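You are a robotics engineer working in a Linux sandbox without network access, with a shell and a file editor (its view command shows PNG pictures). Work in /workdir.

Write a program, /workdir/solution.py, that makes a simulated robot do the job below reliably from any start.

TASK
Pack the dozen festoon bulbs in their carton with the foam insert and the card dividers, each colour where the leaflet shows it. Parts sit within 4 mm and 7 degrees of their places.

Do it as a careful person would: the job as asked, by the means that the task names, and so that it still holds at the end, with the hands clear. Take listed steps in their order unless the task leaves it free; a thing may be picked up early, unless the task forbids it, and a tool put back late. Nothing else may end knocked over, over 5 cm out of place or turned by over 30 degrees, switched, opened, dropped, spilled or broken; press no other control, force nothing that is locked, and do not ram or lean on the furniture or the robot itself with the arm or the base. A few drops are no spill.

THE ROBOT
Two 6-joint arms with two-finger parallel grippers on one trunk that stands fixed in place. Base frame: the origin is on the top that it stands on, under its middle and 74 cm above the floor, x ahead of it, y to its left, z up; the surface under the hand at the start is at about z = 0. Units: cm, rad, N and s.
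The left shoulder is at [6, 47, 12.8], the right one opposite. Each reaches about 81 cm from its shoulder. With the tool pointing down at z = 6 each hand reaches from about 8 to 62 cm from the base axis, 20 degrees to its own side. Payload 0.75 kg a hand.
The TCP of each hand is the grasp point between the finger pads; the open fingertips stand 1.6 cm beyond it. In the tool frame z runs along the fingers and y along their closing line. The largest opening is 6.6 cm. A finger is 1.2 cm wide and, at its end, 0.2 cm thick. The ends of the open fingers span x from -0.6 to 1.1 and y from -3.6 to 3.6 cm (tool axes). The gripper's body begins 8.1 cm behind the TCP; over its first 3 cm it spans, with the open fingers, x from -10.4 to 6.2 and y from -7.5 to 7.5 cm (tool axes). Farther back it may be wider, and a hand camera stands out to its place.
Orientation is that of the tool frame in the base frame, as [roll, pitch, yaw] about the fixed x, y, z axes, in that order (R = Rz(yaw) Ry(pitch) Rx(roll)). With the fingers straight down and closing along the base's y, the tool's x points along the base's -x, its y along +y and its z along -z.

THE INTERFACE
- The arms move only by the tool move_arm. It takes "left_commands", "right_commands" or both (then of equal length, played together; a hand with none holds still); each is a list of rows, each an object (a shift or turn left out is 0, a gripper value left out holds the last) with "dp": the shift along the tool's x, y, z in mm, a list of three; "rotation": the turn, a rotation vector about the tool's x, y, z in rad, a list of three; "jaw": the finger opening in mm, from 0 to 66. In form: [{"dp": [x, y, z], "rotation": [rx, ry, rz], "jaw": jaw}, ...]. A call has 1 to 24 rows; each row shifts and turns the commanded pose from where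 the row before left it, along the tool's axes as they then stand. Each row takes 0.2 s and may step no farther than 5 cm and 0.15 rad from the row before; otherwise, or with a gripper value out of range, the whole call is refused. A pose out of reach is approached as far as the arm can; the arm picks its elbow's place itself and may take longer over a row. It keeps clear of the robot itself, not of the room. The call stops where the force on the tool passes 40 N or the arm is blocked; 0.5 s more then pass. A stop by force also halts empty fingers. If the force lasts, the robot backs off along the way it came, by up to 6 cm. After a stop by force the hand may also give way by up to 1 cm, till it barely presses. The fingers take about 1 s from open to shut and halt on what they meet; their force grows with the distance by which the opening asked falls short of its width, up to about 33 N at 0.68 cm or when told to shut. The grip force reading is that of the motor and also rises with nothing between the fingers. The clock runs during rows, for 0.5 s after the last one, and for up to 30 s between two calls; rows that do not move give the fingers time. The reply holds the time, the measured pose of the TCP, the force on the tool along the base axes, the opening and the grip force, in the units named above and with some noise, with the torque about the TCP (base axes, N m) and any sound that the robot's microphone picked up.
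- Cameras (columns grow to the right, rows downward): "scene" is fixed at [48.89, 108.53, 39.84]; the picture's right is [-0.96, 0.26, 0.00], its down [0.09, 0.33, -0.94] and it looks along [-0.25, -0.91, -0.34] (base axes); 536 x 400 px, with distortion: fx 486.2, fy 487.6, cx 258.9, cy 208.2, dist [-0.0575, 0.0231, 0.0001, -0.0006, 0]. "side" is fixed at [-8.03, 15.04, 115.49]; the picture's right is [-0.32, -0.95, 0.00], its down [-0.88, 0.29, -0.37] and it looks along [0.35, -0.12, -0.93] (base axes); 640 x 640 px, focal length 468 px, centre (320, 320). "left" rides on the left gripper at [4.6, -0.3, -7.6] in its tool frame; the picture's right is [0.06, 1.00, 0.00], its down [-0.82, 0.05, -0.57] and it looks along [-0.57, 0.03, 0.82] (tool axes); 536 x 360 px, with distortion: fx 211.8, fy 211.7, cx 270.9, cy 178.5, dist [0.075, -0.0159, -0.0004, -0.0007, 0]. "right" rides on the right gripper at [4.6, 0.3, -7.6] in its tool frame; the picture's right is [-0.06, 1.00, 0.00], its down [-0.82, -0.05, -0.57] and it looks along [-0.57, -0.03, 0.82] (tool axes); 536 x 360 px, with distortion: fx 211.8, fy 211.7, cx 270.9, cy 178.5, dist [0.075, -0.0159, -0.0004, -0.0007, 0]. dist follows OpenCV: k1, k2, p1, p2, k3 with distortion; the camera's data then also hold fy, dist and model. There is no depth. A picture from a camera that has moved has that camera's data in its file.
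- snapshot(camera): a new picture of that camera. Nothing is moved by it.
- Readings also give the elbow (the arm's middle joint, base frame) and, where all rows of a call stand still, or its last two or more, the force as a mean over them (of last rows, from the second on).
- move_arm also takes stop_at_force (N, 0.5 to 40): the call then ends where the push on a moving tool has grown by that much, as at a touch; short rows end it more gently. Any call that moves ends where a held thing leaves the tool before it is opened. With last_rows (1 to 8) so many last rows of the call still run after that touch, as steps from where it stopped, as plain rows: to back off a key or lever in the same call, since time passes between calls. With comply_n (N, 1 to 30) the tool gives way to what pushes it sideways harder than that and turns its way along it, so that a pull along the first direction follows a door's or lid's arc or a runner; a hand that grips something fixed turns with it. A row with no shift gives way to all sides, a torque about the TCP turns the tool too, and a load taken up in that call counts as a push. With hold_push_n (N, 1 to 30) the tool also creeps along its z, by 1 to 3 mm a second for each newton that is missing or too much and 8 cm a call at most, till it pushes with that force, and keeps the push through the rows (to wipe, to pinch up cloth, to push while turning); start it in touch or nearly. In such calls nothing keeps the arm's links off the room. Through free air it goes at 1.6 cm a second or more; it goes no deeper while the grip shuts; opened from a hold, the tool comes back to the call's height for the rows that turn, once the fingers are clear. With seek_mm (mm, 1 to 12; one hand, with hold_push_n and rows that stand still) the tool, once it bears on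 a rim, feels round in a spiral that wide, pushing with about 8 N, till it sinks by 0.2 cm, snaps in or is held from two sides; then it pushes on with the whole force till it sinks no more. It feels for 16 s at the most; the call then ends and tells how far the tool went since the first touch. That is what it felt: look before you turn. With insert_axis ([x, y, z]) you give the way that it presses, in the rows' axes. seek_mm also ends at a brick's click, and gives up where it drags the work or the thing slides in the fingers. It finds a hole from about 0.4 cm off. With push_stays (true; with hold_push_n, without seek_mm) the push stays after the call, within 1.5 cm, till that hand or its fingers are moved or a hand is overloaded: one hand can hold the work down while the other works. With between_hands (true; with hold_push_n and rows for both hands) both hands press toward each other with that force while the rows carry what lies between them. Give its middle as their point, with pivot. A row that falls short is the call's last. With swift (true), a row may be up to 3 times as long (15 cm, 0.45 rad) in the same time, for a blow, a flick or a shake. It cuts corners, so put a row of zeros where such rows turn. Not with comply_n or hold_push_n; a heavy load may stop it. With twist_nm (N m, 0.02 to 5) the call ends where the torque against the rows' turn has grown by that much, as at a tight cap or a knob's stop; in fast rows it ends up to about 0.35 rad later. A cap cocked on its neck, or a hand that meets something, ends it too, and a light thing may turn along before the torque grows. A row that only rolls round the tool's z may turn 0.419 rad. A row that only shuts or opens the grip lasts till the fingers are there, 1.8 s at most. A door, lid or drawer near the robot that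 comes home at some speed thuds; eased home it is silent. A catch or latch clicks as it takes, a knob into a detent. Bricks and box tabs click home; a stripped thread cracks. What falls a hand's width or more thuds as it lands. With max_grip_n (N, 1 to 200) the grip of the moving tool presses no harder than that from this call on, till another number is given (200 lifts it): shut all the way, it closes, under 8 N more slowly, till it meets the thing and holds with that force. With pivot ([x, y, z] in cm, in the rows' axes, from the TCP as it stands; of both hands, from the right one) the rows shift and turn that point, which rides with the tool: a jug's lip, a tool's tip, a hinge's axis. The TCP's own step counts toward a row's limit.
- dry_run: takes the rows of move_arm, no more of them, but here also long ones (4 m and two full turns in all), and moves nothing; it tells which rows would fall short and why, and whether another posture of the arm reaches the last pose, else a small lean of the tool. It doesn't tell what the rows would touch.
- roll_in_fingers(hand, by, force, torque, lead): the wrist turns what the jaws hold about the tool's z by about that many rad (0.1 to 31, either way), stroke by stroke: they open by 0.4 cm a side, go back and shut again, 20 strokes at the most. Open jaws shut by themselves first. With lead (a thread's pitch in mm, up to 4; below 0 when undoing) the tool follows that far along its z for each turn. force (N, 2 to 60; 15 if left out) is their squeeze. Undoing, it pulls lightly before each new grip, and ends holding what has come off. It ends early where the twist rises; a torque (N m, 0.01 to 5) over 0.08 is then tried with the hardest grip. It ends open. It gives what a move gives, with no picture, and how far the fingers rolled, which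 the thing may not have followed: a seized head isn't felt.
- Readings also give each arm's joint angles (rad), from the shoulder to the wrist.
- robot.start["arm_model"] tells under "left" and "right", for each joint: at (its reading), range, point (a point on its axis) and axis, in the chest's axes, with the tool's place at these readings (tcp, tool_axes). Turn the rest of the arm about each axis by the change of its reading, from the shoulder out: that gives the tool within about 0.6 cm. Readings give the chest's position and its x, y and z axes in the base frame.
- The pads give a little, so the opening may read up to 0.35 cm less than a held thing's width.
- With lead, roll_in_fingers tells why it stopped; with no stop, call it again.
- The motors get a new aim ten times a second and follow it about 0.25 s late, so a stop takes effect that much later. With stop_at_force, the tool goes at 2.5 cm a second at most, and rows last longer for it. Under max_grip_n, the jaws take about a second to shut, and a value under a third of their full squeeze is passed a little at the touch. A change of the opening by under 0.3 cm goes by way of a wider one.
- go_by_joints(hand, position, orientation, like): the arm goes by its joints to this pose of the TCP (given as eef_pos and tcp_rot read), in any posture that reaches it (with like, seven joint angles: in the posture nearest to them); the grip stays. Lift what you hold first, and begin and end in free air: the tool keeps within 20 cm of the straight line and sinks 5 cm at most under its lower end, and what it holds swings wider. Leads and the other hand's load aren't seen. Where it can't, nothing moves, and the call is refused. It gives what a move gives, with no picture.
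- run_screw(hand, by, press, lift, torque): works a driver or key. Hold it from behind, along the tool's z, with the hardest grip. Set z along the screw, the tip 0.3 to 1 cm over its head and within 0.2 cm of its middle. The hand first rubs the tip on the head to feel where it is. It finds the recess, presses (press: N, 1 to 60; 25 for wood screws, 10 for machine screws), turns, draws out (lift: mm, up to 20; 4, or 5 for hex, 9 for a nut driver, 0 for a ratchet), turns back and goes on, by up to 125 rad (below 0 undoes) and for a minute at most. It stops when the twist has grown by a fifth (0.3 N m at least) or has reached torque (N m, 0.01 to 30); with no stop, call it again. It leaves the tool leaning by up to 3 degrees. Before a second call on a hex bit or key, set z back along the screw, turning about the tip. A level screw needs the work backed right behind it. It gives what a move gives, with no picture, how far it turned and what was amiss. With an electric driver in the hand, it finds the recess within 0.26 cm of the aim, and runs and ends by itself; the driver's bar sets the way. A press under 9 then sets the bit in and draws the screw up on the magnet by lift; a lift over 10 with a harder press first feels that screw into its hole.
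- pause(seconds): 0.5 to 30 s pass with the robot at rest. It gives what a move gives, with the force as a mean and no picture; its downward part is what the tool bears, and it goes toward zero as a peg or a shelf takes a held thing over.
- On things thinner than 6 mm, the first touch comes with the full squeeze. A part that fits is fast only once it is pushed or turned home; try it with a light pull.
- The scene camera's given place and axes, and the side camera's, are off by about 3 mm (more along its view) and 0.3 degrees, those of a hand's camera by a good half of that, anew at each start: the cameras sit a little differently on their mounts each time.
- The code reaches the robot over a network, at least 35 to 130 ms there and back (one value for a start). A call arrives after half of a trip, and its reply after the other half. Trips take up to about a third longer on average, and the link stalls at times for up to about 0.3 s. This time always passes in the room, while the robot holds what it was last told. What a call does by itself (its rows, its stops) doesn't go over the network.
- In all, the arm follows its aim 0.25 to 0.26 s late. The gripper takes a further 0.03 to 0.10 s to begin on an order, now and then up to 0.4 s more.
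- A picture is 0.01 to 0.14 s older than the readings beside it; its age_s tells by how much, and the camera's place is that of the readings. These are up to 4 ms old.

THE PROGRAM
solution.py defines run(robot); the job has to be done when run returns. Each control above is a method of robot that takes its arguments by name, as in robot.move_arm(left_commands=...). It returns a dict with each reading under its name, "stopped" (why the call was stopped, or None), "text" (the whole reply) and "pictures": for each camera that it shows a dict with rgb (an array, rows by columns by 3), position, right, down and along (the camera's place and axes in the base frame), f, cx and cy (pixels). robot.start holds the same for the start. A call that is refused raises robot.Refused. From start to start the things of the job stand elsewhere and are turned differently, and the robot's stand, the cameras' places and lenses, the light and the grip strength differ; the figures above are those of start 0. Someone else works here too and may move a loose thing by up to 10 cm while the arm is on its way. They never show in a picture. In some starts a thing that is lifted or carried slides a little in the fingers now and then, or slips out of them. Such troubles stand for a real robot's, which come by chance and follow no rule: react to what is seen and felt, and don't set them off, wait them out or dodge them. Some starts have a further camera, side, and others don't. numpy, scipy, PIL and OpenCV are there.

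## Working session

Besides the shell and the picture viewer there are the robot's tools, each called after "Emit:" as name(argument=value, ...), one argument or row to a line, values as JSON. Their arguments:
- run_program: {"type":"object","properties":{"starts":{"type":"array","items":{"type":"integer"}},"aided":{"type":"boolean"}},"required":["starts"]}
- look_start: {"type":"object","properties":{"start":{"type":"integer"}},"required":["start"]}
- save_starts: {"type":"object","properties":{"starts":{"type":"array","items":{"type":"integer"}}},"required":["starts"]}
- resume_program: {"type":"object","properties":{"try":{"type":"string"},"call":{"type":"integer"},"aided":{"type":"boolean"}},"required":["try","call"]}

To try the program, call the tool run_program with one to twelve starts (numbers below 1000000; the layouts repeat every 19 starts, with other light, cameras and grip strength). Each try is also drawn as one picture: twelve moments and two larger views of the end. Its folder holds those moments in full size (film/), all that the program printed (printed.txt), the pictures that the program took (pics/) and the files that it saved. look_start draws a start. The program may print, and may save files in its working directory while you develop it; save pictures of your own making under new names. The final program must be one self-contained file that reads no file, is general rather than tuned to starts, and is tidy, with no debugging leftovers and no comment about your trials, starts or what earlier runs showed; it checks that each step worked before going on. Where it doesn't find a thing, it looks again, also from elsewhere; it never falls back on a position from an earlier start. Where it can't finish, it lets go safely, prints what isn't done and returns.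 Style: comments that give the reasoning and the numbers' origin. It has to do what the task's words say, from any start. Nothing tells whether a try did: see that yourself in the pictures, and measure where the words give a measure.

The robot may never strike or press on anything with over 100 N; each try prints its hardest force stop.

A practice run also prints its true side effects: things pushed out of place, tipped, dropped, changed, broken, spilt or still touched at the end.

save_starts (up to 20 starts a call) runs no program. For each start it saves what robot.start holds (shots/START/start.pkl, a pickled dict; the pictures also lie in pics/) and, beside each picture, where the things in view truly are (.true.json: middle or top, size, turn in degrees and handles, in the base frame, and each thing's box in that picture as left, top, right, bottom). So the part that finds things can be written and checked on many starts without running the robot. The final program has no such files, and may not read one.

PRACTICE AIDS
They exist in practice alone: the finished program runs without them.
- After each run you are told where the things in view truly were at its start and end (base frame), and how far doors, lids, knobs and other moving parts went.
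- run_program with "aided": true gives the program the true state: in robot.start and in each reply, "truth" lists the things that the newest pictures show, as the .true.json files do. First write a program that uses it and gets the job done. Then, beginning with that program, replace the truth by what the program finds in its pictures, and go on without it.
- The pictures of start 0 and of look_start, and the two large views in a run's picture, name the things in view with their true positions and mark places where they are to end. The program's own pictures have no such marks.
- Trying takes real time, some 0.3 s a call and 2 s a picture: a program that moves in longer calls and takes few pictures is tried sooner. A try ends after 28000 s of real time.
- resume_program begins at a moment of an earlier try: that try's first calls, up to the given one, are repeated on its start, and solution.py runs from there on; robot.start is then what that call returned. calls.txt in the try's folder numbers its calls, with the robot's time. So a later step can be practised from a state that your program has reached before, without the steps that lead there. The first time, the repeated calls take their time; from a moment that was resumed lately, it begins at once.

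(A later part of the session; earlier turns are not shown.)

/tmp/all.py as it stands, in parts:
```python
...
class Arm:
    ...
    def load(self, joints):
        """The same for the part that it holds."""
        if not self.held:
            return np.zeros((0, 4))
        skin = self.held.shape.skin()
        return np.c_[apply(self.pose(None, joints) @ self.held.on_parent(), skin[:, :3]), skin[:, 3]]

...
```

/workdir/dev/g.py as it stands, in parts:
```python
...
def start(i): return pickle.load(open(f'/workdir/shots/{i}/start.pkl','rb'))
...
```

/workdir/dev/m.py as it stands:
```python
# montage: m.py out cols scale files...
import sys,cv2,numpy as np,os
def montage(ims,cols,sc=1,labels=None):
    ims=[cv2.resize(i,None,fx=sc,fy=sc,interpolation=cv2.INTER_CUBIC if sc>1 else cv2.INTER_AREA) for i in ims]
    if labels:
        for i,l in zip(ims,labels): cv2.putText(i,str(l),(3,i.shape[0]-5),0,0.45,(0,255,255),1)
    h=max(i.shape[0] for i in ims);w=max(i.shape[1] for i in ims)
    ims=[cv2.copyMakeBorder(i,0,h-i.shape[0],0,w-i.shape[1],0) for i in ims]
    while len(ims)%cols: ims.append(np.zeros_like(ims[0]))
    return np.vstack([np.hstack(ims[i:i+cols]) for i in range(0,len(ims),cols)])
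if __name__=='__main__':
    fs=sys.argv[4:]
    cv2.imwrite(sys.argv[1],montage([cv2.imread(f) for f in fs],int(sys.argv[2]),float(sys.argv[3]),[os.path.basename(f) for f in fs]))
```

```bash
cd /workdir; cat src/50_scene.py; cat dev/hook.py dev/lib1.py dev/build.sh
```

```text
# ---------------------------------------------------------------------------
# Finding and following things
# ---------------------------------------------------------------------------


FIXED = (0,) * 6
FOUND = 0.42  # a model in the right place meets half of its edges or more, one in a wrong place a third


def flat(shift, turn):
    """Doubts about a thing that lies on the table."""
    return [shift, shift, 0.02, 0.001, 0.001, turn]


def brown_cover(view):
    """A function of the camera's pose in the bench's frame: how much more brown than anything else
    the carton and the racked dividers would cover in the picture."""
    solid = Shape()
    solid.box(-CARTON_OUT + 2 * Z, CARTON_OUT + RIM * Z)
    for size, y in zip(CARDS, RACK_Y):
        solid.box([-size[0], y - size[1], 2], size + [0, y, RACK_FLOOR])
    pixels = np.mgrid[4:view.free.shape[1]:7, 4:view.free.shape[0]:7].reshape(2, -1).T
    pixels = pixels[view.shows(pixels)]
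    ends, brown = 300 * view.rays(pixels), cardness(sample(view.rgb, pixels)) - 0.5
    return lambda camera: brown[solid.hides(camera[:3, 3], apply(camera, ends))].sum()


class Scene:
    def __init__(self, robot):
        self.robot, self.belief, self.things = robot, Belief(), []
        self.left, self.right = self.arms = [Arm(robot, name, self.belief) for name in ("left", "right")]
        self.left.other, self.right.other = self.right, self.left
        self.cameras = {name: Thing(self.belief, name, None, None, View(picture).told, [0.3, 0.3, 0.6] + [0.006] * 3)
                        for name, picture in robot.start["pictures"].items() if name in ("scene", "side")}
        self.casts = {name: colour_cast(picture["rgb"]) for name, picture in robot.start["pictures"].items()}
        self.fixed = sorted(self.cameras, reverse=True)
        self.cameras.update(left=self.left.camera, right=self.right.camera)
        self.feet = self.add("robot", robot_base_shape([arm.shoulder for arm in self.arms]))
        self.bench = self.add("bench", furniture_shape())
        self.carton = self.add("carton", carton_shape(), self.bench)
        self.tray = self.add("tray", tray_shape(), self.bench, np.eye(4), flat(0.2, 0.008))
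        self.rack = Thing(self.belief, "rack", None, self.bench, np.eye(4), flat(0.2, 0.008))
        self.cards = [self.add("long divider" if size is LONG else "short divider", card_shape(size),
                               self.rack, frame([0, y, RACK_FLOOR]), [0.1, 0.04, 0.02, 0.03, 0.001, 0.004])
                      for size, y in zip(CARDS, RACK_Y)]
        self.leaflet = self.add("leaflet", leaflet_shape(), self.bench, frame([30, 0, 0]))
        self.foam = Thing(self.belief, "foam insert", foam_shape())

    def add(self, *description):
        self.things.append(Thing(self.belief, *description))
        return self.things[-1]

    def picture(self, name, taken=None):
        view = View((taken or self.robot.snapshot(camera=name))["pictures"][name], self.casts[name])
        view.camera = self.cameras[name]
        if view.camera.parent:
            view.camera.parent.fingers.shape.blot_out(view, inv(view.camera.pose()) @ view.camera.parent.pose())
        return view

    def fit(self, views, things):
        """Correct the belief by these things' edges. Gives, for each thing that is in view, the
        share of its edges that was met. One that does not count as FOUND is left out of the fit."""
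        everything = self.things + [arm.fingers for arm in self.arms]
        things, shares = list(things), {}

        def shape_in(view, thing):
            if thing.parent is view.camera.parent and thing not in self.things or thing in things:
                # The own fingers tell how the camera sits on its hand.
                return thing.shape.seen_from((inv(thing.pose()) @ view.camera.pose())[:3, 3])
            return thing.shape.as_cover()

        def poses_at(state):
            cameras = inv([view.camera.pose(state) for view in views])
            return cameras[:, None] @ np.array([thing.pose(state) for thing in everything])

        for view in views:  # lens and light shift the edges a little, and differently in each picture
            self.belief.doubt(view.camera.slot, [0.005] * 3 + [0.0003] * 3)
        while things:
            sights = [(view, [shape_in(view, thing) for thing in everything]) for view in views]
            mean, cov, tally = align(sights, poses_at, self.belief.mean, self.belief.cov)
            tally = {thing: tally[:, everything.index(thing)].sum(0) for thing in things}
            for thing, (thing.met, count) in tally.items():
                if count >= 8:
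                    shares[thing] = thing.met / count
            things = [thing for thing, (met, count) in tally.items() if met >= FOUND * count]
            if len(things) == len(tally):
                self.belief.mean, self.belief.cov = mean, cov
                break
        return shares

    def best_of(self, trials):
        """Run each trial from the same belief, and keep the outcome of the one that scores best.
        A later one has to be clearly better; none is run after a score of 0.8."""
        before, best = (self.belief.mean, self.belief.cov), (-1,)
        for trial in trials:
            self.belief.mean, self.belief.cov = (array.copy() for array in before)
            score = trial()
            if score > best[0] + 0.07:
                best = score, self.belief.mean, self.belief.cov
            if score > 0.8:
                break
        score, self.belief.mean, self.belief.cov = best
        return score

    def landmarks(self, *more):
        return [thing for thing in dict.fromkeys([self.carton, self.tray, self.foam, *self.cards, *more])
                if thing in self.things]

    def refit(self, views, part, doubts, about=np.eye(4)):
        """Fit a part that may have moved by any of the doubts, in the axes `about` of its own frame.
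        Gives the share of its edges that was met."""
        moves = np.array([six_of(about @ small_move(step) @ inv(about)) for step in 1e-4 * np.eye(6)]).T / 1e-4
        shares = []

        def trial(sigmas):
            self.belief.cov[part.slot, part.slot] += (moves * sigmas) @ (moves * sigmas).T
            shares.append(self.fit(views, self.landmarks(part)))
            return shares[-1].get(part, 0)

        before = self.belief.mean.copy(), self.belief.cov.copy()
        share = self.best_of(functools.partial(trial, sigmas) for sigmas in doubts)
        if len(views) > 1 and part is not self.carton and shares[0].get(self.carton, 1) < 0.55:
            # The carton is loose in its nest: a finger can push it, or lift it onto the nest's rim.
            self.belief.mean, self.belief.cov = before
            self.refit(views, self.carton, [FIXED, flat(0.4, 0.02), [0.5, 0.5, 0.6, 0.05, 0.05, 0.03]])
            share = self.best_of(functools.partial(trial, sigmas) for sigmas in doubts)
        return share

    def spot_bench(self, views):
        """Put the carton and the racked dividers where their outline covers the most brown."""
        covers = [(brown_cover(view), view.camera.pose()) for view in views]

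        def cover(place):
            return sum(cover_from(inv(frame(place)) @ camera) for cover_from, camera in covers)

        best = max(itertools.product(range(18, 52, 3), range(-24, 25, 3), [0]), key=cover)
        best = max(best + np.mgrid[-2:3, -2:3, :1].reshape(3, -1).T, key=cover)
        self.bench.put(None, frame(best), [1.5, 1.5, 0, 0, 0, 0.05])

    def spot_hand(self, view):
        """A hand can be turned by 10 degrees from how it is read, which is farther than edges are
        followed. So it is first turned until that outline covers the most brown in its picture."""
        arm, cover_from = view.camera.parent, brown_cover(view)
        back, best = inv(self.bench.pose()), arm.pose()
        for step in (0.08, 0.03, 0.015):
            poses = [best @ frame(axes=rot(step * turn)) for turn in np.mgrid[-2:3, -2:3, -2:3].reshape(3, -1).T]
            best = max(poses, key=lambda pose: cover_from(back @ pose @ arm.mount))
        self.belief.learn(lambda state: six_of(inv(best) @ arm.pose(state))[3:], 0.025)

    def spot_foam(self, views):
        """Put the foam where its top's edges match best in these pictures, laid flat on its plane."""
        cell = 0.25
        ground = np.mgrid[5:75:cell, 5:85:cell, FOAM[2]:FOAM[2] + 1][..., 0].transpose(1, 2, 0)
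        slopes = 0
        for view in views:
            points = apply(inv(view.camera.pose()), ground)
            pixels = view.project(points)
            light = cv2.GaussianBlur(np.log(sample(view.rgb, pixels).min(2) + 30), (0, 0), 1)
            slope = np.stack(np.gradient(light), -1) * (view.shows(pixels) & (points[..., 2] > 1))[..., None]
            slopes = slopes + np.float32(cv2.GaussianBlur(slope / (norm(slope, axis=2, keepdims=True) + 0.03), (0, 0), 1.2))
        edges = foam_shape().edges
        half, found = int(16 / cell), []
        for yaw in np.arange(60) * np.pi / 60:
            axes = rot(Z * yaw)
            pattern = np.zeros((2 * half + 1, 2 * half + 1, 2), np.float32)
            spots = np.int32(np.round(edges[:, :3] @ axes[:2].T / cell)) + half
            np.add.at(pattern, tuple(spots.T), -edges[:, 6:9] @ axes[:2].T / len(edges))
            match = cv2.matchTemplate(slopes, pattern, cv2.TM_CCORR)
            row, column = np.unravel_index(match.argmax(), match.shape)
            found.append((match.max(), frame(ground[row + half, column + half] * [1, 1, 0], axes)))
        if self.foam not in self.things:
            self.things.append(self.foam)
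        self.foam.put(None, max(found, key=lambda pair: pair[0])[1], flat(0.8, 0.05))

    def spot_leaflet(self, views):
        """Put the leaflet where it is brightest inside its rim, compared with outside."""
        rim = self.leaflet.shape.edges[::10]
        probes = np.array([rim[:, :3] + way * rim[:, 6:9] for way in (-0.8, 0.8, 2)])
        lean = rot(-Y * np.pi / 3)
        poses = self.bench.pose() @ np.array([frame([x, y, 0.5], rot(Z * yaw) @ lean) for x, y, yaw in itertools.product(
            range(12, 25), range(-14, 18), np.linspace(-0.2, 0.2, 9))])
        contrast = 0
        for view in views:
            seen = inv(view.camera.pose()) @ poses
            pixels = view.project(probes @ seen[:, None, :3, :3].swapaxes(2, 3) + seen[:, None, None, :3, 3])
            light = np.log(sample(view.rgb.min(2), pixels) + 20)
            step = np.tanh(4 * (light[:, 0] - light[:, 1:].max(1)))
            contrast = contrast + ((step - 0.2) * view.shows(pixels).all(1)).sum(1)
        self.leaflet.put(self.bench, poses[contrast.argmax()], [0.6] * 3 + [0.025] * 3)
        # The sheet is no precise part, so nothing else is corrected by it.
        kept = self.belief.mean.copy(), self.belief.cov.copy()
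        share = self.fit(views, [self.leaflet]).get(self.leaflet, 0)
        found = inv(self.bench.pose()) @ self.leaflet.pose()
        self.belief.mean, self.belief.cov = kept
        self.leaflet.put(self.bench, self.bench.pose() @ found, FIXED)
        paper = apply(self.leaflet.pose(), np.mgrid[2:28:0.7, -19:19:0.7, 0.1:1].reshape(3, -1).T)
        for view in views:  # its paper is the surest white
            seen = apply(inv(view.camera.pose()), paper[self.sees(view, paper, 0)])
            if share > FOUND and len(seen) > 200:
                cast = self.casts[view.camera.name]
                self.casts[view.camera.name] = colour_cast(cast * sample(view.rgb, view.project(seen)))

    def sees(self, view, points, size, camera=None, spare=()):
        """Which balls of this size round these points the camera sees, from its place or another."""
        camera = view.camera.pose() if camera is None else camera
        seen = apply(inv(camera), points)
        around = seen[:, None] + size * np.array([X, -X, Y, -Y])
        clear = view.shows(view.project(around)).all(1) & (seen[:, 2] > 3)
        for thing in self.things:
            if thing not in spare:
                back = inv(thing.pose())
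                clear &= ~thing.shape.hides(apply(back, camera[:3, 3]), apply(back, points))
        return clear

    def colours_at(self, view, points):
        pixels = view.project(apply(inv(view.camera.pose()), points))
        return glassness(sample(view.rgb, pixels)) * view.shows(pixels)[..., None]

    def read_chart(self, view):
        """The colours in the leaflet's view from above, far row first, or None."""
        dots = np.array([[row, column, 0] for row in (1, 0, -1) for column in (1.5, 0.5, -0.5, -1.5)]) * CHART_PITCH
        shifts = np.mgrid[-2:2.1:0.2, -2:2.1:0.2, :1].reshape(3, -1).T
        spots = CHART + shifts[:, None, None] + dots[:, None] + 0.45 * np.array([X, -X, Y, -Y])
        shown = self.colours_at(view, apply(self.leaflet.pose(), spots)).mean(2)
        shown = shown[shown.max(2).sum(1).argmax()]
        return shown.argmax(1).tolist() if shown.max(1).min() > 0.7 else None

    @property
    def bulbs(self):
        return [thing for thing in self.things if isinstance(thing.shape, BulbShape)]

    def loose_bulbs(self):
        return [bulb for bulb in self.bulbs if bulb.parent is self.bench]

    def in_carton(self, point):
        return (abs(apply(inv(self.carton.pose()), point)) < CARTON_OUT)[:2].all()

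    def neck_match(self, view, bulb, ups):
        """For each direction of the bulb's axis: the area (cm2) of its neck that would then show beside
        the globe where the picture has its colour, less the area where it has not."""
        eye, centre = view.camera.pose()[:3, 3], bulb.pose()[:3, 3]
        points = centre + np.mgrid[-4:4.1:0.2, -4:4.1:0.2, :1].reshape(3, -1).T @ turn_onto(Z, centre - eye).T
        points = points[self.sees(view, points, 0, spare=[bulb, self.bench])]
        for other in self.bulbs:  # one that stands behind it must not pass for its neck
            if other is not bulb and other.shape.colour == bulb.shape.colour:
                back = inv(other.pose())
                points = points[~other.shape.hides(apply(back, eye), apply(back, eye + 9 * (points - eye)))]
        rays = unit(points - eye)
        balls = centre - eye - np.reshape([1.6, 2.2], (2, 1, 1)) * ups
        neck = ((balls * balls).sum(2, keepdims=True) - (balls @ rays.T) ** 2 < 1.42 ** 2).any(0)
        neck &= norm(np.cross(centre - eye, rays), axis=1) > GLOBE
        return 0.2 ** 2 * neck @ (2 * self.colours_at(view, points)[:, bulb.shape.colour] - 1)

    def likeliest_axis(self, views, bulb, tilts=np.arange(0.15, 2, 0.15)):
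        """The bulb's axis as these pictures show it, and by how much that suits them better than
        the believed one. Glints and shadows alone make up to 1.3 cm2."""
        ups = np.array([bulb.pose()[:3, 2]] + [rot(Z * yaw) @ rot(Y * tilt) @ Z for tilt in tilts for yaw in np.arange(72) * np.pi / 36])
        match = sum(self.neck_match(view, bulb, ups) for view in views)
        gains, ups = match[1:] - match[0], ups[1:]
        alike = (gains > gains.max() - 0.3) & (ups @ ups[gains.argmax()] > 0.9)
        return unit(ups[alike].mean(0)), gains.max()

    def spot_bulbs(self, view):
        """Bring the list of loose bulbs up to date with a picture from a hand."""
        camera, bench, spotted = view.camera.pose(), self.bench.pose(), []
        for bulb in self.loose_bulbs():
            probes = bulb.pose()[:3, 3] + np.r_[np.eye(3), -np.eye(3)]
            if (self.sees(view, probes, 0.5, spare=[bulb]).all()
                    and self.colours_at(view, probes)[:, bulb.shape.colour].mean() < 0.25):
                self.forget(bulb)
        for colour, ray, angle in find_globes(view):
            way = GLOBE / np.sin(angle)
            centre, ray = apply(camera, ray * way), camera[:3, :3] @ ray
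            if way > 42 or not 0.5 < centre[2] < (11.5 if self.in_carton(centre) else 8) or apply(inv(bench), centre)[1] > 45:
                continue
            # The way to a globe is far less sure than its direction, above all if it is half hidden.
            offs = {bulb: bulb.pose()[:3, 3] - centre for bulb in self.bulbs if bulb.shape.colour == colour}
            near = [bulb for bulb, off in offs.items()
                    if norm(off) < 4.4 or bulb.parent is not self.bench and norm(np.cross(off, ray)) < 2.5]
            bulb = min(near, key=lambda bulb: norm(offs[bulb]), default=None)
            if bulb is None:
                bulb = self.add(COLOURS[colour] + " bulb", BulbShape(colour), self.bench)
            elif bulb.parent is not self.bench or way > max(bulb.seen_from, 22) and norm(np.cross(offs[bulb], ray)) < 1:
                continue
            height = GLOBE if centre[2] < (GLOBE + STEM) / 2 else STEM + 0.1
            height = np.clip(height, centre[2] - way ** 2 / 800, centre[2] + way ** 2 / 800)
            bulb.seen_from = way
            bulb.put(self.bench, frame(centre + ray * (height - centre[2]) / ray[2]), FIXED)
            spotted.append(bulb)
        for bulb in spotted:
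            centre = bulb.pose()[:3, 3]
            on_table = centre[2] < (GLOBE + STEM) / 2
            up, gain = self.likeliest_axis([view], bulb, *[[LYING]] * int(on_table))
            if on_table or gain > 2 and bulb.seen_from < 25:  # it may also lie on the tray, or lean in a cell
                bulb.put(self.bench, frame(centre, rot(Z * np.arctan2(up[1], up[0])) @ rot(Y * angle_between(Z, up))), FIXED)

    def forget(self, part):
        """It is no longer known where the part is."""
        part.put(None, np.eye(4), FIXED)
        self.things = [thing for thing in self.things if thing is not part]


# ===== DEV HOOK (not in the final program) =====
import time as _time, traceback as _tb, pickle as _pk, os as _os
np.set_printoptions(precision=2,suppress=True,linewidth=200)
_L=open('log.txt','w',buffering=1);_N=[0];_LAST={};_T0=_time.time()
def log(*a): print(_N[0],' '.join(' '.join(map(str,a)).split()).replace('[ ','['),file=_L)
def _draw(view,shapes,poses,sc=2):
    im=cv2.resize(view.rgb[:,:,::-1].clip(0,255).astype('u1'),None,fx=sc,fy=sc,interpolation=cv2.INTER_CUBIC)
    for k,s in enumerate(shapes):
        if not len(s.edges): continue
        P,px,n,look,ol=visible_edges(view,shapes,poses,k,5)
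        if not len(P): continue
        w,su=edge_candidates(view,px,n,look,ol,6);m=(su*np.exp(-.5*(w/.7)**2)).max(1)
        for p,a in zip(px,m): cv2.circle(im,tuple((((p+.5)*sc-.5)*16).astype(int).tolist()),20,(0,255,0) if a>.12 else (255,0,255),-1,cv2.LINE_AA,4)
    return im
_align=align
def align(sights,poses_at,mean,cov):
    r=_align(sights,poses_at,mean,cov);_LAST.setdefault('a',(sights,poses_at(r[0])));return r
def _six(T):
    s=six_of(T);s[3:]=Rotation.from_matrix(T[:3,:3]).as_euler('xyz',degrees=True);return s
_fit=Scene.fit
def _s6(T): return ' '.join('%.2f'%x for x in _six(T)[:3])+' / '+' '.join('%.1f'%x for x in _six(T)[3:])
def _f(self,views,things,*a,**k):
    _LAST.pop('a',None);rel=lambda t:inv(self.bench.pose())@t.pose()
    watch=[m.held for m in self.arms if m.held]or[x for x in [views[0].camera.parent] if x]+[t for t in things if hasattr(t.shape,'colour')][:1];b=[rel(x) for x in watch]
    if _LAST.get('n')!=_N[0]: _LAST['n']=_N[0];open(f'st{_N[0]}.z','wb').write(dump_state(self))
    r=_LAST['share']=_fit(self,views,things,*a,**k)
    log('FIT','+'.join(v.camera.name[:2] for v in views),' '.join(f'{t.name[:2]}{100*r[t]:.0f}' for t in self.things if t in r),*[f'| {x.name[:5]} {_s6(rel(x))} d{rel(x)[:3,3]-p[:3,3]} {np.degrees(norm(six_of(inv(p)@rel(x))[3:])):.1f}' for x,p in zip(watch,b)])
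    if 'a' in _LAST:
        for (v,shp),p in zip(*_LAST['a']): cv2.imwrite(f'o{_N[0]:04d}_{v.camera.name}.jpg',_draw(v,shp,p),[1,85])
    return r
Scene.fit=_f
def _trace(cls,name):
    f=getattr(cls,name)
    def g(self,*a,**k):
        log('>',name,*[x.name if hasattr(x,'name') else x for x in a if hasattr(x,'name') or isinstance(x,(int,float,str))],'t=%.0f'%(_time.time()-_T0))
        try:
            r=f(self,*a,**k)
            if name=='sink' and not r: log('BLOCKED')
            if name=='check_seat': log('SEAT',a[0].name,_s6(inv(self.site.pose())@a[0].pose()))
            return r
        except Trouble as e: log('TROUBLE in',name,e);raise
    setattr(cls,name,g)
for _n in [n for n in [*vars(Job),*vars(Hands)] if n[0]!='_' and n not in('strain','slot','proud','aim','workable','check_hold','bulb_grips','permitted','in_cell','turned_for_table','turned_for_cell','steps','persist','track') and callable(getattr(Job,n))]+['travel']: _trace(Job,_n)
_track=Job.track
def _t(self,arm,*a,**k):
    p=arm.held;b=inv(arm.pose())@p.pose();r=_track(self,arm,*a,**k);d=inv(arm.pose())@p.pose()@inv(b)
    log('TRACK' if norm(d[:3,3])<.25 and norm(six_of(d)[3:])<.04 else 'SLID',p.name,'%.2f'%_LAST['share'].get(p,0),_s6(d),'proud %.2f'%self.proud(p));return r
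Job.track=_t
_steer=Arm.steer
def _s(self,pose,points,*a,**k):
    n=_N[0];r=_steer(self,pose,np.array(points),*a,**k);m=self.miss(pose,points);log('steer',_N[0]-n,'miss',m.mean(0),'max %.2f'%norm(m,axis=1).max(),'F',self.force);return r
Arm.steer=_s
_follow=Arm.follow
def _fo(self,path,*a,**k):
    _follow(self,path,*a,**k);log('  mv',self.name,len(path),'dq',(path[-1]-self.joints)*1e3,'dp',self.forward(path[-1])[0][:3,3]-self.forward(self.joints)[0][:3,3],'F',self.force,'w',self.opening)
Arm.follow=_fo
class _Robot:
    def __init__(s,r): s.r=r;s.start=r.start;s.Refused=r.Refused;s.rec=[]
    def __getattr__(s,n):
        def f(**k):
            r=getattr(s.r,n)(**k);_N[0]+=1;s.rec.append((n,k,{a:b for a,b in r.items() if a!='pictures'}))
            ex=[l for l in r['text'].split('\n') if not l.startswith(('left','right','chest','clock','hardest','stops so'))] if n!='snapshot' else []
            if ex or r.get('stopped'): log('!!',r.get('stopped'),ex)
            if n=='move_arm' and any('jaw' in x for h in('left','right') for x in k.get(h+'_commands',[])): log('jaw',[(r[h+'_gripper_width'],r[h+'_gripper_force']) for h in('left','right') if h+'_commands' in k])
            return r
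        return f
_init=Scene.__init__
def _i(self,robot): _LAST['job']=self;_init(self,robot)
Scene.__init__=_i
_run=run
def run(robot):
    R=_Robot(robot);_pk.dump(dict(robot.start),open('start.pkl','wb'))
    try: _run(R)
    except Exception: print(_tb.format_exc()[-900:]);log(_tb.format_exc())
    j=_LAST['job']
    for t in j.things: log('END',t.name,_six(inv(j.bench.pose())@t.pose()))
    log('bench',_six(j.bench.pose()));_pk.dump(R.rec,open('rec.pkl','wb'));print('calls',_N[0],'real %.0f s'%(_time.time()-_T0))
import sys,time;sys.path.insert(0,'/workdir/dev')
from g import *
from m import montage
import glob as _g
open('/tmp/all.py','w').write(_s:=''.join(open(f).read() for f in sorted(_g.glob('/workdir/src/*.py'))));exec(compile(_s,'/tmp/all.py','exec'))
np.set_printoptions(precision=3,suppress=True,linewidth=170)
def draw(view,shapes,poses,sc=2):
    im=cv2.resize(view.rgb[:,:,::-1].clip(0,255).astype('u1'),None,fx=sc,fy=sc,interpolation=cv2.INTER_CUBIC)
    for k,s in enumerate(shapes):
        if not len(s.edges): continue
        P,px,n,look,ol=visible_edges(view,shapes,poses,k,5)
        if not len(P): continue
        w,su=edge_candidates(view,px,n,look,ol,6);m=(su*np.exp(-.5*(w/.7)**2)).max(1)
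        for p,a in zip(px,m): cv2.circle(im,tuple((((p+.5)*sc-.5)*16).astype(int).tolist()),14,(0,255,0) if a>.12 else (255,0,255),-1,cv2.LINE_AA,4)
    cv2.drawContours(im,[(c*sc).astype('i4') for c in cv2.findContours(view.free,1,1)[0]],-1,(255,128,0),1)
    return im
IMS=[]
_align=align
def align(sights,poses_at,mean,cov):
    r=_align(sights,poses_at,mean,cov)
    if DRAW:
        for (v,shp),p in zip(sights,poses_at(r[0])): IMS.append(draw(v,shp,p,DRAW))
    return r
DRAW=0
class Fake:
    class Refused(Exception): pass
    def __init__(s,i): s.start=start(i)
def sh(d): return ' '.join(f'{t.name[:2]}{v:.2f}' for t,v in d.items())
exec(open('/workdir/dev/state.py').read())
def at(run,n):
    """the job just before the fit at call n of a run, and the views taken for it"""
    d=glob.glob(f'/workdir/runs/{run}')[0];R=Fake(0);R.start=pickle.load(open(d+'/start.pkl','rb'));J=Job(R);load_state(J,open(f'{d}/st{n}.z','rb').read());V=[]
    rec=pickle.load(open(d+'/rec.pkl','rb'));fs=sorted((f for f in glob.glob(d+'/pics/*.png') if '/000_' not in f),key=lambda f:int(f.split('/')[-1].split('_')[0]))
    pics=dict(zip([k+1 for k,r in enumerate(rec) if r[0]=='snapshot'],fs))
    while n in pics:
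        name=pics[n].split('_')[-1][:-4];V.insert(0,J.picture(name,{'pictures':{name:loadpic(pics[n])}}));n-=1
    return J,V
#!/bin/bash
cd /workdir; cat src/*.py > solution.py; [ "$1" = final ] || cat dev/state.py dev/hook.py >> solution.py; python3 -m py_compile solution.py && wc -l solution.py
```

```bash
cd /workdir; cat src/30_parts.py; cat dev/end.py dev/moves.py
```

```text
# ---------------------------------------------------------------------------
# The parts, measured from calibrated pictures
# ---------------------------------------------------------------------------

PITCH = 6.1  # from cell to cell
FOAM = np.array([12.1, 9.05, 2.5])  # half length, half width, height
HOLE_RADIUS, GROOVE_DEPTH = 1.43, 1.0
LONG, SHORT = np.array([12.1, 0.15, 5.4]), np.array([9.05, 0.15, 4.4])  # as FOAM
CARDS = [LONG, LONG, SHORT, SHORT, SHORT]
GLOBE, STEM = 2.25, 5.55  # the globe's radius, and the way from its centre to the cap's tip
LYING = np.radians(79)  # the tilt of a bulb that rests on its globe and its cap

# The bench's frame: origin on the table under the carton's middle, x away from the robot.
CARTON_OUT, CARTON_IN = np.array([9.58, 12.63, 0]), np.array([9.24, 12.29, 0])
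FLOOR, RIM = 0.4, 8.6
RACK_Y, RACK_FLOOR = 18.0 + 3.6 * np.arange(5), 0.8
TRAY_HOLES = [np.array([x, y, 0.4]) for x in (-8.7, -1.9, 4.9, 11.7) for y in (-22.8, -30.0, -37.2)]
TRAY_TOP = 2.85
WALL_AHEAD, WALL_RIGHT = 38.5, -61.5
LEAFLET = np.array([29.7, 21.0, 0])  # height and half width of an A3 sheet; it leans back by 30 degrees
CHART, CHART_PITCH = np.array([4.45, -13.4, 0]), 2.17  # the dots of its panel "from above"

# The hand, in the tool's frame.
PAD_X, TIP_Z = 0.27, 1.6  # the middle of a finger's end
OPEN = 6.6


def carton_shape():
    shape = Shape()
    shape.rectangle(-CARTON_OUT, CARTON_OUT, RIM, CARD)
    shape.rectangle(-CARTON_IN, CARTON_IN, RIM, CARD, hole=True)
    for a, b in itertools.product((-1, 1), repeat=2):
        corner = CARTON_OUT * [a, b, 0]
        shape.line(corner + 2.5 * Z, corner + RIM * Z, a * X, b * Y, CARD)  # a nest hides its foot
    for wall in (X, Y):
        inner = CARTON_IN * wall - CARTON_OUT * (1 - wall)
        shape.box(inner, CARTON_OUT + RIM * Z)
        shape.box(-CARTON_OUT, RIM * Z - inner)
    return shape


def tray_shape():
    shape = Shape()
    for hole in TRAY_HOLES:
        shape.hole(np.r_[hole[:2], TRAY_TOP], 1.37)
    shape.box([-12.1, -40.8, 0], [15.1, -19.2, TRAY_TOP])
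    return shape


def furniture_shape():
    """Table, walls and the dividers' rack."""
    shape = Shape()
    shape.box([-50, -100, -9], [99, 150, 0])
    shape.box([WALL_AHEAD, -100, 0], [99, 150, 200])
    shape.box([-50, -100, 0], [99, WALL_RIGHT, 55])
    shape.box([-7.5, 16.5, 0], [7.5, 34, 2.6])
    return shape


def robot_base_shape(shoulders):
    """The arms' feet, and the mast that leans back from the base frame's origin."""
    shape = Shape()
    for shoulder in shoulders:
        foot = shoulder * [1, 1, 0]
        shape.box(foot - [10.2, 10.2, 0], foot + [10.2, 10.2, 0.4])
        shape.box(foot - [19, 5, 0], foot + [0, 5, 7])
        shape.balls += [(foot + 3 * Z, 7.0), (foot + 7 * Z, 7.0), (shoulder, 5.5)]
    shape.balls += [(3 * Z, 5.8), (8 * Z, 4.5)] + [(np.array([-0.25, 0, 1]) * z, 3.5) for z in range(12, 60, 4)]
    return shape


def leaflet_shape():
    """Origin: the middle of its lower edge; x up the page, z out of it."""
    shape = Shape()
    shape.rectangle(-LEAFLET * Y, LEAFLET, 0, BRIGHT)
    for back in (3, 8, 13):  # the wedge that it lies on
        shape.box(-LEAFLET * Y - back * Z, LEAFLET - 1.7 * (back - 3) * X)
    return shape


def foam_shape():
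    shape = Shape()
    shape.rectangle(-FOAM, FOAM, FOAM[2], BRIGHT)
    for a, b in itertools.product((-1.5, -0.5, 0.5, 1.5), (-1, 0, 1)):
        shape.hole(np.array([a * PITCH, b * PITCH, FOAM[2]]), HOLE_RADIUS)
    shape.box(FOAM * [-1, -1, 0], FOAM)
    shape.feet = FOAM * list(itertools.product((-1, 1), (-1, 1), [0]))
    shape.thickness = PITCH - 2 * HOLE_RADIUS  # it is held by two neighbouring holes
    return shape


def card_shape(size):
    """Origin: the middle of the lower edge. Long cards have slots above, short ones below."""
    shape = Shape()
    slots = np.array([-1, 0, 1] if size is LONG else [-0.5, 0.5]) * PITCH
    for a, b in itertools.product((-1, 1), repeat=2):
        shape.line(size * [a, b, 0], size * [a, b, 1], a * X, b * Y, CARD)
    for b in (-1, 1):
        shape.line(size * [-1, b, 1], size * [1, b, 1], Z, b * Y, CARD)
        shape.line(size * [-1, b, 0], size * [1, b, 0], b * Y, -Z, CARD)
    x, z = shape.edges[:, 0], shape.edges[:, 2]
    mouth = (abs(x[:, None] - slots).min(1) < 0.8) & np.isclose(z, size[2] if size is LONG else 0)
    shape.edges = shape.edges[~mouth]
    shape.box(size * [-1, -1, 0], size)
    shape.feet, shape.thickness = size * [X, -X], 2 * size[1]
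    return shape


class BulbShape(Shape):
    """Origin: the globe's centre, with the cap towards -z."""

    # Distances from the globe's centre, and the radii there.
    NECK = np.array([[1.2, 1.6, 2.0, 2.5, 3.1, 4.9], [1.9, 1.66, 1.47, 1.37, 1.33, 1.3]])
    GLASS_ENDS = 3.1

    def __init__(self, colour):
        super().__init__()
        self.colour, self.feet, self.thickness = colour, [-STEM * Z], 2 * GLOBE
        self.balls = [(0 * Z, GLOBE - 0.03), (-2.6 * Z, 1.26), (-4.3 * Z, 1.26)]

    def seen_from(self, eye):
        shape = self.as_cover()
        turn = np.arange(120) * np.pi / 60
        ring, share = np.c_[np.cos(turn), np.sin(turn), 0 * turn], min(GLOBE / norm(eye), 0.9)
        normals = ring @ turn_onto(Z, eye).T * np.sqrt(1 - share ** 2) + unit(eye) * share
        rays = unit(GLOBE * normals - eye)
        # Where the neck lies behind the globe's rim there is no edge to see.
        clear = np.min([norm(np.cross(-way * Z - eye, rays), axis=1) - radius
                        for way, radius in self.NECK.T[2:5]], axis=0) > 0.15
        shape.add(GLOBE * normals[clear], -rays[clear], normals[clear], self.colour, 0.12)
        shape.add(1.33 * ring - self.GLASS_ENDS * Z, ring, -Z, self.colour, 0.07)
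        way = np.arange(1.5, 4.8, 0.12)
        radius = np.interp(way, *self.NECK)
        slope = -np.gradient(radius, way)
        cosine = (radius + slope * (eye[2] + way)) / max(norm(eye[:2]), 1e-6)
        way, radius, slope, cosine = np.array([way, radius, slope, cosine])[:, abs(cosine) < 0.9]
        for side in (-1, 1):
            turn = np.arctan2(eye[1], eye[0]) + side * np.arccos(cosine)
            out = np.c_[np.cos(turn), np.sin(turn)]
            points = np.c_[out * radius[:, None], -way]
            look = np.where(way < self.GLASS_ENDS, self.colour, METAL)
            shape.add(points, unit(eye - points), unit(np.c_[out, -slope]), look, 0.12)
        return shape


class FingerShape(Shape):
    """An arm's fingers as its own camera sees them."""

    def __init__(self, arm):
        super().__init__()
        self.arm = arm

    def corners(self, side):
        """The root of the pad's far edge, three corners of the end, and the ridge on the back."""
        corners = [[-1.70, 0.415, -2.5], [-0.23, 0.01, TIP_Z], [0.76, 0.01, TIP_Z],
                   [0.76, 0.21, TIP_Z], [1.405, 1.53, -1.5]]
        return (corners + Y * self.arm.opening / 2) * [1, side, 1]

    def seen_from(self, eye):
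        shape = Shape()
        for side in (-1, 1):
            root, far, near, back, ridge = self.corners(side)
            for a, b, outward in ((far, root, -side * Y), (far, near, -side * Y), (back, ridge, Z)):
                other = unit(np.cross(b - a, eye - a))
                face = unit(np.cross(other, b - a))
                shape.line(a + 0.06 * (b - a), b - 0.06 * (b - a), face, other * np.sign(other @ outward), DARK)
        return shape

    def as_cover(self):
        """To other cameras it is the whole arm that hides things."""
        cover, balls = Shape(), self.arm.balls(self.arm.joints)
        balls = balls[balls[:, 3] > 0]
        cover.balls = list(zip(apply(inv(self.arm.pose()), balls[:, :3]), balls[:, 3]))
        return cover

    def blot_out(self, view, pose):
        """Mark where the fingers, and the rail behind them, cover the picture."""
        for side in (-1, 1):
            root, far, near, back, ridge = view.project(apply(pose, self.corners(side)))
            outline = [far + 9 * (root - far), far, near, back, ridge, ridge + [side * 600, 0], ridge + [side * 600, 900]]
            cv2.fillPoly(view.free, [np.int32(outline)], 0)
        view.free = cv2.erode(view.free, np.ones((11, 11), np.uint8))


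@functools.lru_cache(None)
def hand_balls(opening):
    """Centres and radii of balls that fill the hand. The finger ends, which have to go between
    the dividers, are traced along their four ridges by balls without size."""
    balls = [[-8.7, 0, -11.6, 3.1], [-5, 0, -12, 2], [5.2, 0, -8.6, 1.3]]  # both camera housings
    balls += [[0, 0, z, 3.7] for z in (-13, -16.5, -20)]
    for side in (-1, 1):
        half = opening / 2
        balls += [[0, side * y, -9.3, 2.6] for y in (1.8, 5.3)]  # the rail
        balls += [[x, side * (half + 1.4), z, 1.4] for x, z in ((-1.3, -3.8), (1.8, -3.8), (-0.7, -6.2), (1.1, -6.2))]
        balls += [[PAD_X, side * (half + 0.9), -1.7, 0.7]]
        for back, way in itertools.product(np.arange(0, 4.3, 0.25), (-1, 1)):
            balls.append([PAD_X + way * (0.5 + 0.38 * back), side * (half + 0.1 * back), TIP_Z - back, 0])
            balls.append([PAD_X + way * (0.5 + 0.25 * back), side * (half + 0.21 + 0.43 * back), TIP_Z - back, 0])
    return np.array(balls)
import pickle,re,sys,glob,numpy as np
for d in sorted(glob.glob(f'/workdir/runs/{sys.argv[1]}*')):
    try: r=pickle.load(open(d+'/rec.pkl','rb'))
    except: continue
    S={};F=None;C={}
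    for n,(k,a,x) in enumerate(r):
        if k!='snapshot': continue
        for t in x.get('truth',[]):
            if 'foam' in t['name']: F=t
        for t in x.get('truth',[]):
            if F is None: break
            o=np.array(t['centre'])-F['centre']
            if 'bulb' in t['name'] and abs(o[0])<9 and abs(o[1])<12 and t['centre'][2]<4.8:
                c=(round(o[0]/6.1),round(o[1]/6.1+.5)-.5);S[c]=(t['name'][0],t['tilt'],np.round(10*(o[:2]-np.array(c)*6.1)).astype(int).tolist())
            if 'divider' in t['name'] and abs(o[0])<9 and abs(o[1])<12 and t['centre'][2]<5.8:
                c=(round(o[0]/3.05),round(o[1]/3.05));C[c]=(t['name'][0],t['tilt'],np.round(10*(o[:2]-np.array(c)*3.05)).astype(int).tolist()+[t['centre'][2]])
    print(d[-11:],*[f'{a}{b}{c}'.replace(' ','') for k,(a,b,c) in [*sorted(C.items()),*sorted(S.items(),reverse=True)]])
# changes in the true places of things between the calls of an aided run
import pickle,sys,glob,numpy as np
for d in sorted(glob.glob(f'/workdir/runs/{sys.argv[1]}*')):
    r=pickle.load(open(d+'/rec.pkl','rb'));s=pickle.load(open(d+'/start.pkl','rb'));K=[(t['name'],np.array(t['centre'])) for t in s['truth']];print('==',d[-11:]);clock=0;q=None
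    for n,(c,k,a) in enumerate(r,1):
        clock=a.get('clock',clock);q=a.get('right_joint angles',q)
        for t in a.get('truth',[]):
            if not any(nm==t['name'] and np.linalg.norm(p-t['centre'])<.5 for nm,p in K):
                K.append((t['name'],np.array(t['centre'])));print(n,c,k.get('camera'),'t=%.1f'%clock,t['name'],t['centre'],t.get('tilt'),q)
```

```bash
cd /workdir; python3 dev/end.py 020; grep -h "leant on\|thud" runs/020_*/log.txt | cut -c1-200 | head; python3 dev/moves.py 020_start55 | grep "blue\|red" | cut -c1-90 | head -40
```

```text
020_start38 l0[0,0,4.6] s0[0,0,5.1] s3[-1,1,5.1] s2[-1,1,5.1] l0[0,0,4.6] r0[-2,0] y0[-1,0] g0[1,0] b0[1,-1] g0[-1,-1] r0[0,-1] y0[0,-2] y0[-2,-1] r0[-1,0] b0[1,-2]
020_start49 l0[0,0,4.6] s0[1,0,5.1] s0[1,0,5.1] s0[1,0,5.1] l0[0,0,4.6] r0[-1,2] y0[-1,1] b0[0,1] g0[0,2] r0[0,0] y0[0,1] y0[0,0] r0[0,0] b0[0,0] g0[1,-1]
020_start50 l0[-1,-2,4.6] s1[0,-1,5.1] s0[0,-1,5.1] s0[0,-1,5.1] l0[0,0,4.6] r0[0,1] y0[1,0] b0[-1,0] g0[-1,0] b0[0,0] r0[-1,0] y0[-1,0] y0[-2,0] r0[0,0] g0[0,-1]
020_start52 l0[0,2,4.6] s2[0,1,5.1] s0[0,1,5.1] s0[0,1,5.1] l0[0,0,4.6] r0[-1,2] y0[-1,0] g0[0,0] b0[-1,0] r0[-1,0] y0[-1,1] y0[0,1] r0[0,0] b0[0,0] g0[0,-1]
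020_start53 l1[0,-1,4.6] s0[1,-1,5.1] s0[1,-1,5.1] s0[1,-2,5.1] l0[1,-2,4.6] r0[-1,0] y0[-1,0] b0[-1,-1] g0[1,0] b0[1,1] r0[-1,0] y0[-1,-1] y0[1,-1] r0[1,0] g0[0,0]
020_start54 l0[0,0,4.6] s2[1,0,5.1] s1[1,0,5.1] s2[1,0,5.1] l0[1,0,4.6] r0[-1,0] y0[-1,-1] g0[0,-2] b0[-1,0] r0[-1,0] y0[-1,0] y0[-1,-1] r0[-1,1] b0[0,-2] g0[0,-1]
020_start55 l0[0,0,4.6] s0[0,0,5.1] s1[0,0,5.1] s0[0,0,5.1] l0[0,0,4.6] r0[-1,-1] y0[0,1] g0[0,1] b0[-1,0] b0[-1,0] r0[0,-1] y0[-2,-1] y0[1,-1] g0[0,-1]
020_start56 l3[0,0,5.3] s0[0,-2,5.1] l0[1,-2,4.6]
020_start59 l0[0,0,4.6] s0[0,-1,5.1] s1[0,-1,5.1] s0[0,-1,5.1] l0[0,-1,4.6] r0[-1,0] y0[-1,1] g0[0,-1] b0[-1,-2] g0[-1,1] b0[-1,1] r0[0,-2] y0[-1,0] y0[1,-1] r0[-1,-1]
020_start62 l0[0,1,4.6] s3[1,0,5.1] s0[0,0,5.1] s0[0,0,5.1] l0[1,0,4.6] r0[0,1] y0[0,0] b0[-1,0] g0[1,0] b0[1,1] r0[-1,1] y0[0,1] y0[0,0] r0[0,0] g1[-1,-1]
020_start65 l0[0,0,4.6] s0[0,-1,5.1] s1[0,-1,5.1] s0[0,0,5.1] l0[0,-1,4.6] r0[-1,-1] y0[1,-1] g0[-1,-1] b0[-1,0] r0[0,-1] y0[-1,0] y0[-1,0] r0[0,-1] b0[1,0] g0[-1,-1]
020_start70 l0[0,0,4.6] s0[0,-1,5.1] s1[0,-1,5.1] s0[0,-1,5.1] l0[1,-1,4.6] r0[1,1] y0[0,0] g0[-1,0] b0[-1,0] r0[0,0] y0[-1,0] y0[0,1] r0[-1,0] b0[0,-1] g0[0,-1]
11 snapshot side t=35.1 blue festoon bulb [12.4, -26.1, 2.6] 97 [0.613, 0.393, 0.0, 1.068,
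12 snapshot scene t=35.1 blue festoon bulb [13.1, -27.3, 1.9] 79 [0.613, 0.393, 0.0, 1.068
34 snapshot right t=86.9 blue festoon bulb [49.5, -11.5, 3.9] 0 [0.475, -0.38, 0.0, 2.217,
360 move_arm None t=538.5 red festoon bulb [16.1, -14.2, 7.8] 1 [1.262, -0.215, 0.0, 2.33,
361 move_arm None t=540.5 red festoon bulb [15.9, -14.2, 14.8] 0 [1.269, -0.319, 0.0, 2.17
362 move_arm None t=546.2 red festoon bulb [41.7, 7.4, 14.4] 1 [1.028, 0.841, 0.0, 0.532, 
366 move_arm None t=550.5 red festoon bulb [41.8, 7.2, 7.7] 0 [1.026, 0.831, 0.0, 0.768, -
369 move_arm None t=553.7 red festoon bulb [41.7, 7.1, 7.2] 1 [1.026, 0.836, 0.0, 0.771, -
371 move_arm None t=555.4 red festoon bulb [41.8, 7.0, 6.5] 1 [1.026, 0.846, 0.0, 0.777, -
376 move_arm None t=560.6 red festoon bulb [41.8, 7.1, 4.3] 0 [1.026, 0.845, 0.0, 0.787, -
458 move_arm None t=680.3 blue festoon bulb [52.7, -42.5, 7.9] 0 [0.113, 0.236, 0.0, 1.724
459 move_arm None t=682.3 blue festoon bulb [52.7, -42.5, 15.1] 0 [0.115, 0.173, 0.0, 1.56
460 move_arm None t=685.4 blue festoon bulb [52.4, -34.1, 19.8] 5 [0.319, 0.276, 0.0, 1.24
461 move_arm None t=689.6 blue festoon bulb [41.9, -11.1, 14.3] 1 [0.929, 0.613, 0.0, 0.90
464 move_arm None t=694.9 blue festoon bulb [41.9, -11.0, 7.7] 0 [0.927, 0.623, 0.0, 1.107
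468 move_arm None t=699.0 blue festoon bulb [41.8, -11.1, 7.0] 1 [0.927, 0.635, 0.0, 1.108
471 move_arm None t=701.4 blue festoon bulb [41.8, -11.0, 6.4] 1 [0.923, 0.634, 0.0, 1.129
472 move_arm None t=702.2 blue festoon bulb [41.8, -11.1, 5.9] 1 [0.923, 0.637, 0.0, 1.141
475 move_arm None t=708.3 blue festoon bulb [41.8, -11.1, 4.3] 0 [0.923, 0.639, 0.0, 1.145
556 move_arm None t=856.1 blue festoon bulb [13.5, -27.9, 5.5] 79 [1.496, -0.208, 0.0, 2.4
557 move_arm None t=858.4 blue festoon bulb [13.3, -27.8, 12.7] 79 [1.501, -0.337, 0.0, 2.
558 move_arm None t=863.1 blue festoon bulb [26.8, -19.0, 16.6] 49 [0.674, 0.019, 0.0, 1.7
559 move_arm None t=868.6 blue festoon bulb [58.7, -36.6, 15.1] 1 [-0.136, 0.459, 0.0, 1.5
560 move_arm None t=870.0 blue festoon bulb [60.1, -38.8, 14.9] 2 [-0.176, 0.48, 0.0, 1.53
561 move_arm None t=872.8 blue festoon bulb [60.3, -38.9, 6.0] 2 [-0.176, 0.641, 0.0, 1.58
565 move_arm None t=876.3 blue festoon bulb [60.0, -38.5, 4.6] 2 [-0.169, 0.668, 0.0, 1.59
567 move_arm None t=877.9 blue festoon bulb [60.1, -38.5, 3.9] 2 [-0.169, 0.682, 0.0, 1.59
583 move_arm None t=907.6 blue festoon bulb [60.1, -38.7, 7.8] 0 [0.295, 0.735, 0.0, 0.904
585 move_arm None t=914.7 blue festoon bulb [44.0, -19.6, 24.0] 10 [0.682, 0.356, 0.0, 0.9
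586 move_arm None t=919.0 blue festoon bulb [35.7, 0.9, 14.0] 1 [1.065, 0.538, 0.0, 1.042,
589 move_arm None t=924.3 blue festoon bulb [35.8, 0.9, 7.4] 1 [1.059, 0.567, 0.0, 1.216, 
598 move_arm None t=933.4 blue festoon bulb [35.7, 1.1, 6.4] 1 [1.058, 0.581, 0.0, 1.223, 
603 move_arm None t=941.2 blue festoon bulb [35.7, 1.1, 4.3] 0 [1.058, 0.581, 0.0, 1.241, 
624 move_arm None t=969.4 red festoon bulb [17.2, -22.1, 7.6] 0 [0.993, -0.326, 0.0, 2.396
625 move_arm None t=971.6 red festoon bulb [17.0, -22.0, 14.6] 0 [0.995, -0.421, 0.0, 2.22
626 move_arm None t=976.3 red festoon bulb [35.7, -5.3, 14.5] 1 [0.979, 0.339, 0.0, 1.346,
629 move_arm None t=981.8 red festoon bulb [35.8, -5.1, 7.8] 0 [0.977, 0.387, 0.0, 1.504, 
632 move_arm None t=985.2 red festoon bulb [35.9, -5.1, 7.2] 0 [0.977, 0.398, 0.0, 1.506, 
635 move_arm None t=987.6 red festoon bulb [35.8, -5.0, 6.6] 1 [0.974, 0.4, 0.0, 1.529, -0
639 move_arm None t=994.2 red festoon bulb [35.8, -5.0, 4.3] 0 [0.976, 0.403, 0.0, 1.543, 
```

```bash
cd /workdir; grep -n "TROUBLE in take_bulb\|TROUBLE in pack_bulb\|> survey" runs/020_start55/log.txt | cut -c1-120 | head -40; python3 - <<'E'
import pickle
s=pickle.load(open('/workdir/runs/020_start55/start.pkl','rb'))
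for t in s['truth']: print(t['name'],t['centre'],t.get('tilt'))
E
```

```text
541:324 > survey t=756
626:381 > survey t=876
687:417 > survey t=945
743:447 > survey t=1009
801:480 > survey t=1099
863:517 > survey t=1210
875:523 TROUBLE in take_bulb the blue bulb is not where it was
876:523 TROUBLE in pack_bulb the blue bulb is not where it was
885:527 > survey t=1238
951:571 > survey t=1368
1014:608 > survey t=1468
1076:644 > survey t=1562
1132:676 > survey t=1632
1181:703 > survey t=1714
1243:739 > survey t=1826
1253:747 TROUBLE in take_bulb the red bulb is not where it was
1254:747 TROUBLE in pack_bulb the red bulb is not where it was
1260:748 > survey t=1868
1275:768 TROUBLE in take_bulb the fingers did not get round the red bulb
1276:768 TROUBLE in pack_bulb the fingers did not get round the red bulb
1285:772 > survey t=1944
1287:778 TROUBLE in take_bulb the red bulb is out of reach
1288:778 TROUBLE in pack_bulb the red bulb is out of reach
1293:778 > survey t=1989
1298:790 TROUBLE in take_bulb the red bulb is out of reach
1299:790 TROUBLE in pack_bulb the red bulb is out of reach
1304:790 > survey t=2039
1309:802 TROUBLE in take_bulb the red bulb is out of reach
1310:802 TROUBLE in pack_bulb the red bulb is out of reach
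1315:802 > survey t=2079
1320:810 TROUBLE in take_bulb the red bulb is out of reach
1321:810 TROUBLE in pack_bulb the red bulb is out of reach
1326:810 > survey t=2107
1331:818 TROUBLE in take_bulb the red bulb is out of reach
1332:818 TROUBLE in pack_bulb the red bulb is out of reach
1337:818 > survey t=2127
1342:826 TROUBLE in take_bulb the red bulb is out of reach
1343:826 TROUBLE in pack_bulb the red bulb is out of reach
1348:826 > survey t=2147
1353:838 TROUBLE in take_bulb the red bulb is out of reach
foam insert [34.2, 48.7, 1.3] 0
long divider [36.0, 19.6, 3.5] 0
long divider [36.0, 16.0, 3.5] 0
short divider [36.0, 30.4, 3.0] 0
short divider [36.0, 26.8, 3.0] 0
short divider [36.0, 23.2, 3.0] 0
red festoon bulb [17.4, -21.9, 3.9] 0
yellow festoon bulb [13.9, -38.6, 4.3] 1
green festoon bulb [34.1, -50.6, 3.9] 0
blue festoon bulb [52.7, -42.6, 3.9] 0
green festoon bulb [52.2, -34.6, 3.9] 0
blue festoon bulb [13.5, -31.4, 3.9] 0
red festoon bulb [19.1, -47.4, 3.9] 0
yellow festoon bulb [47.0, -19.4, 3.9] 0
yellow festoon bulb [18.1, -5.8, 3.9] 0
red festoon bulb [16.0, -14.2, 3.9] 0
```

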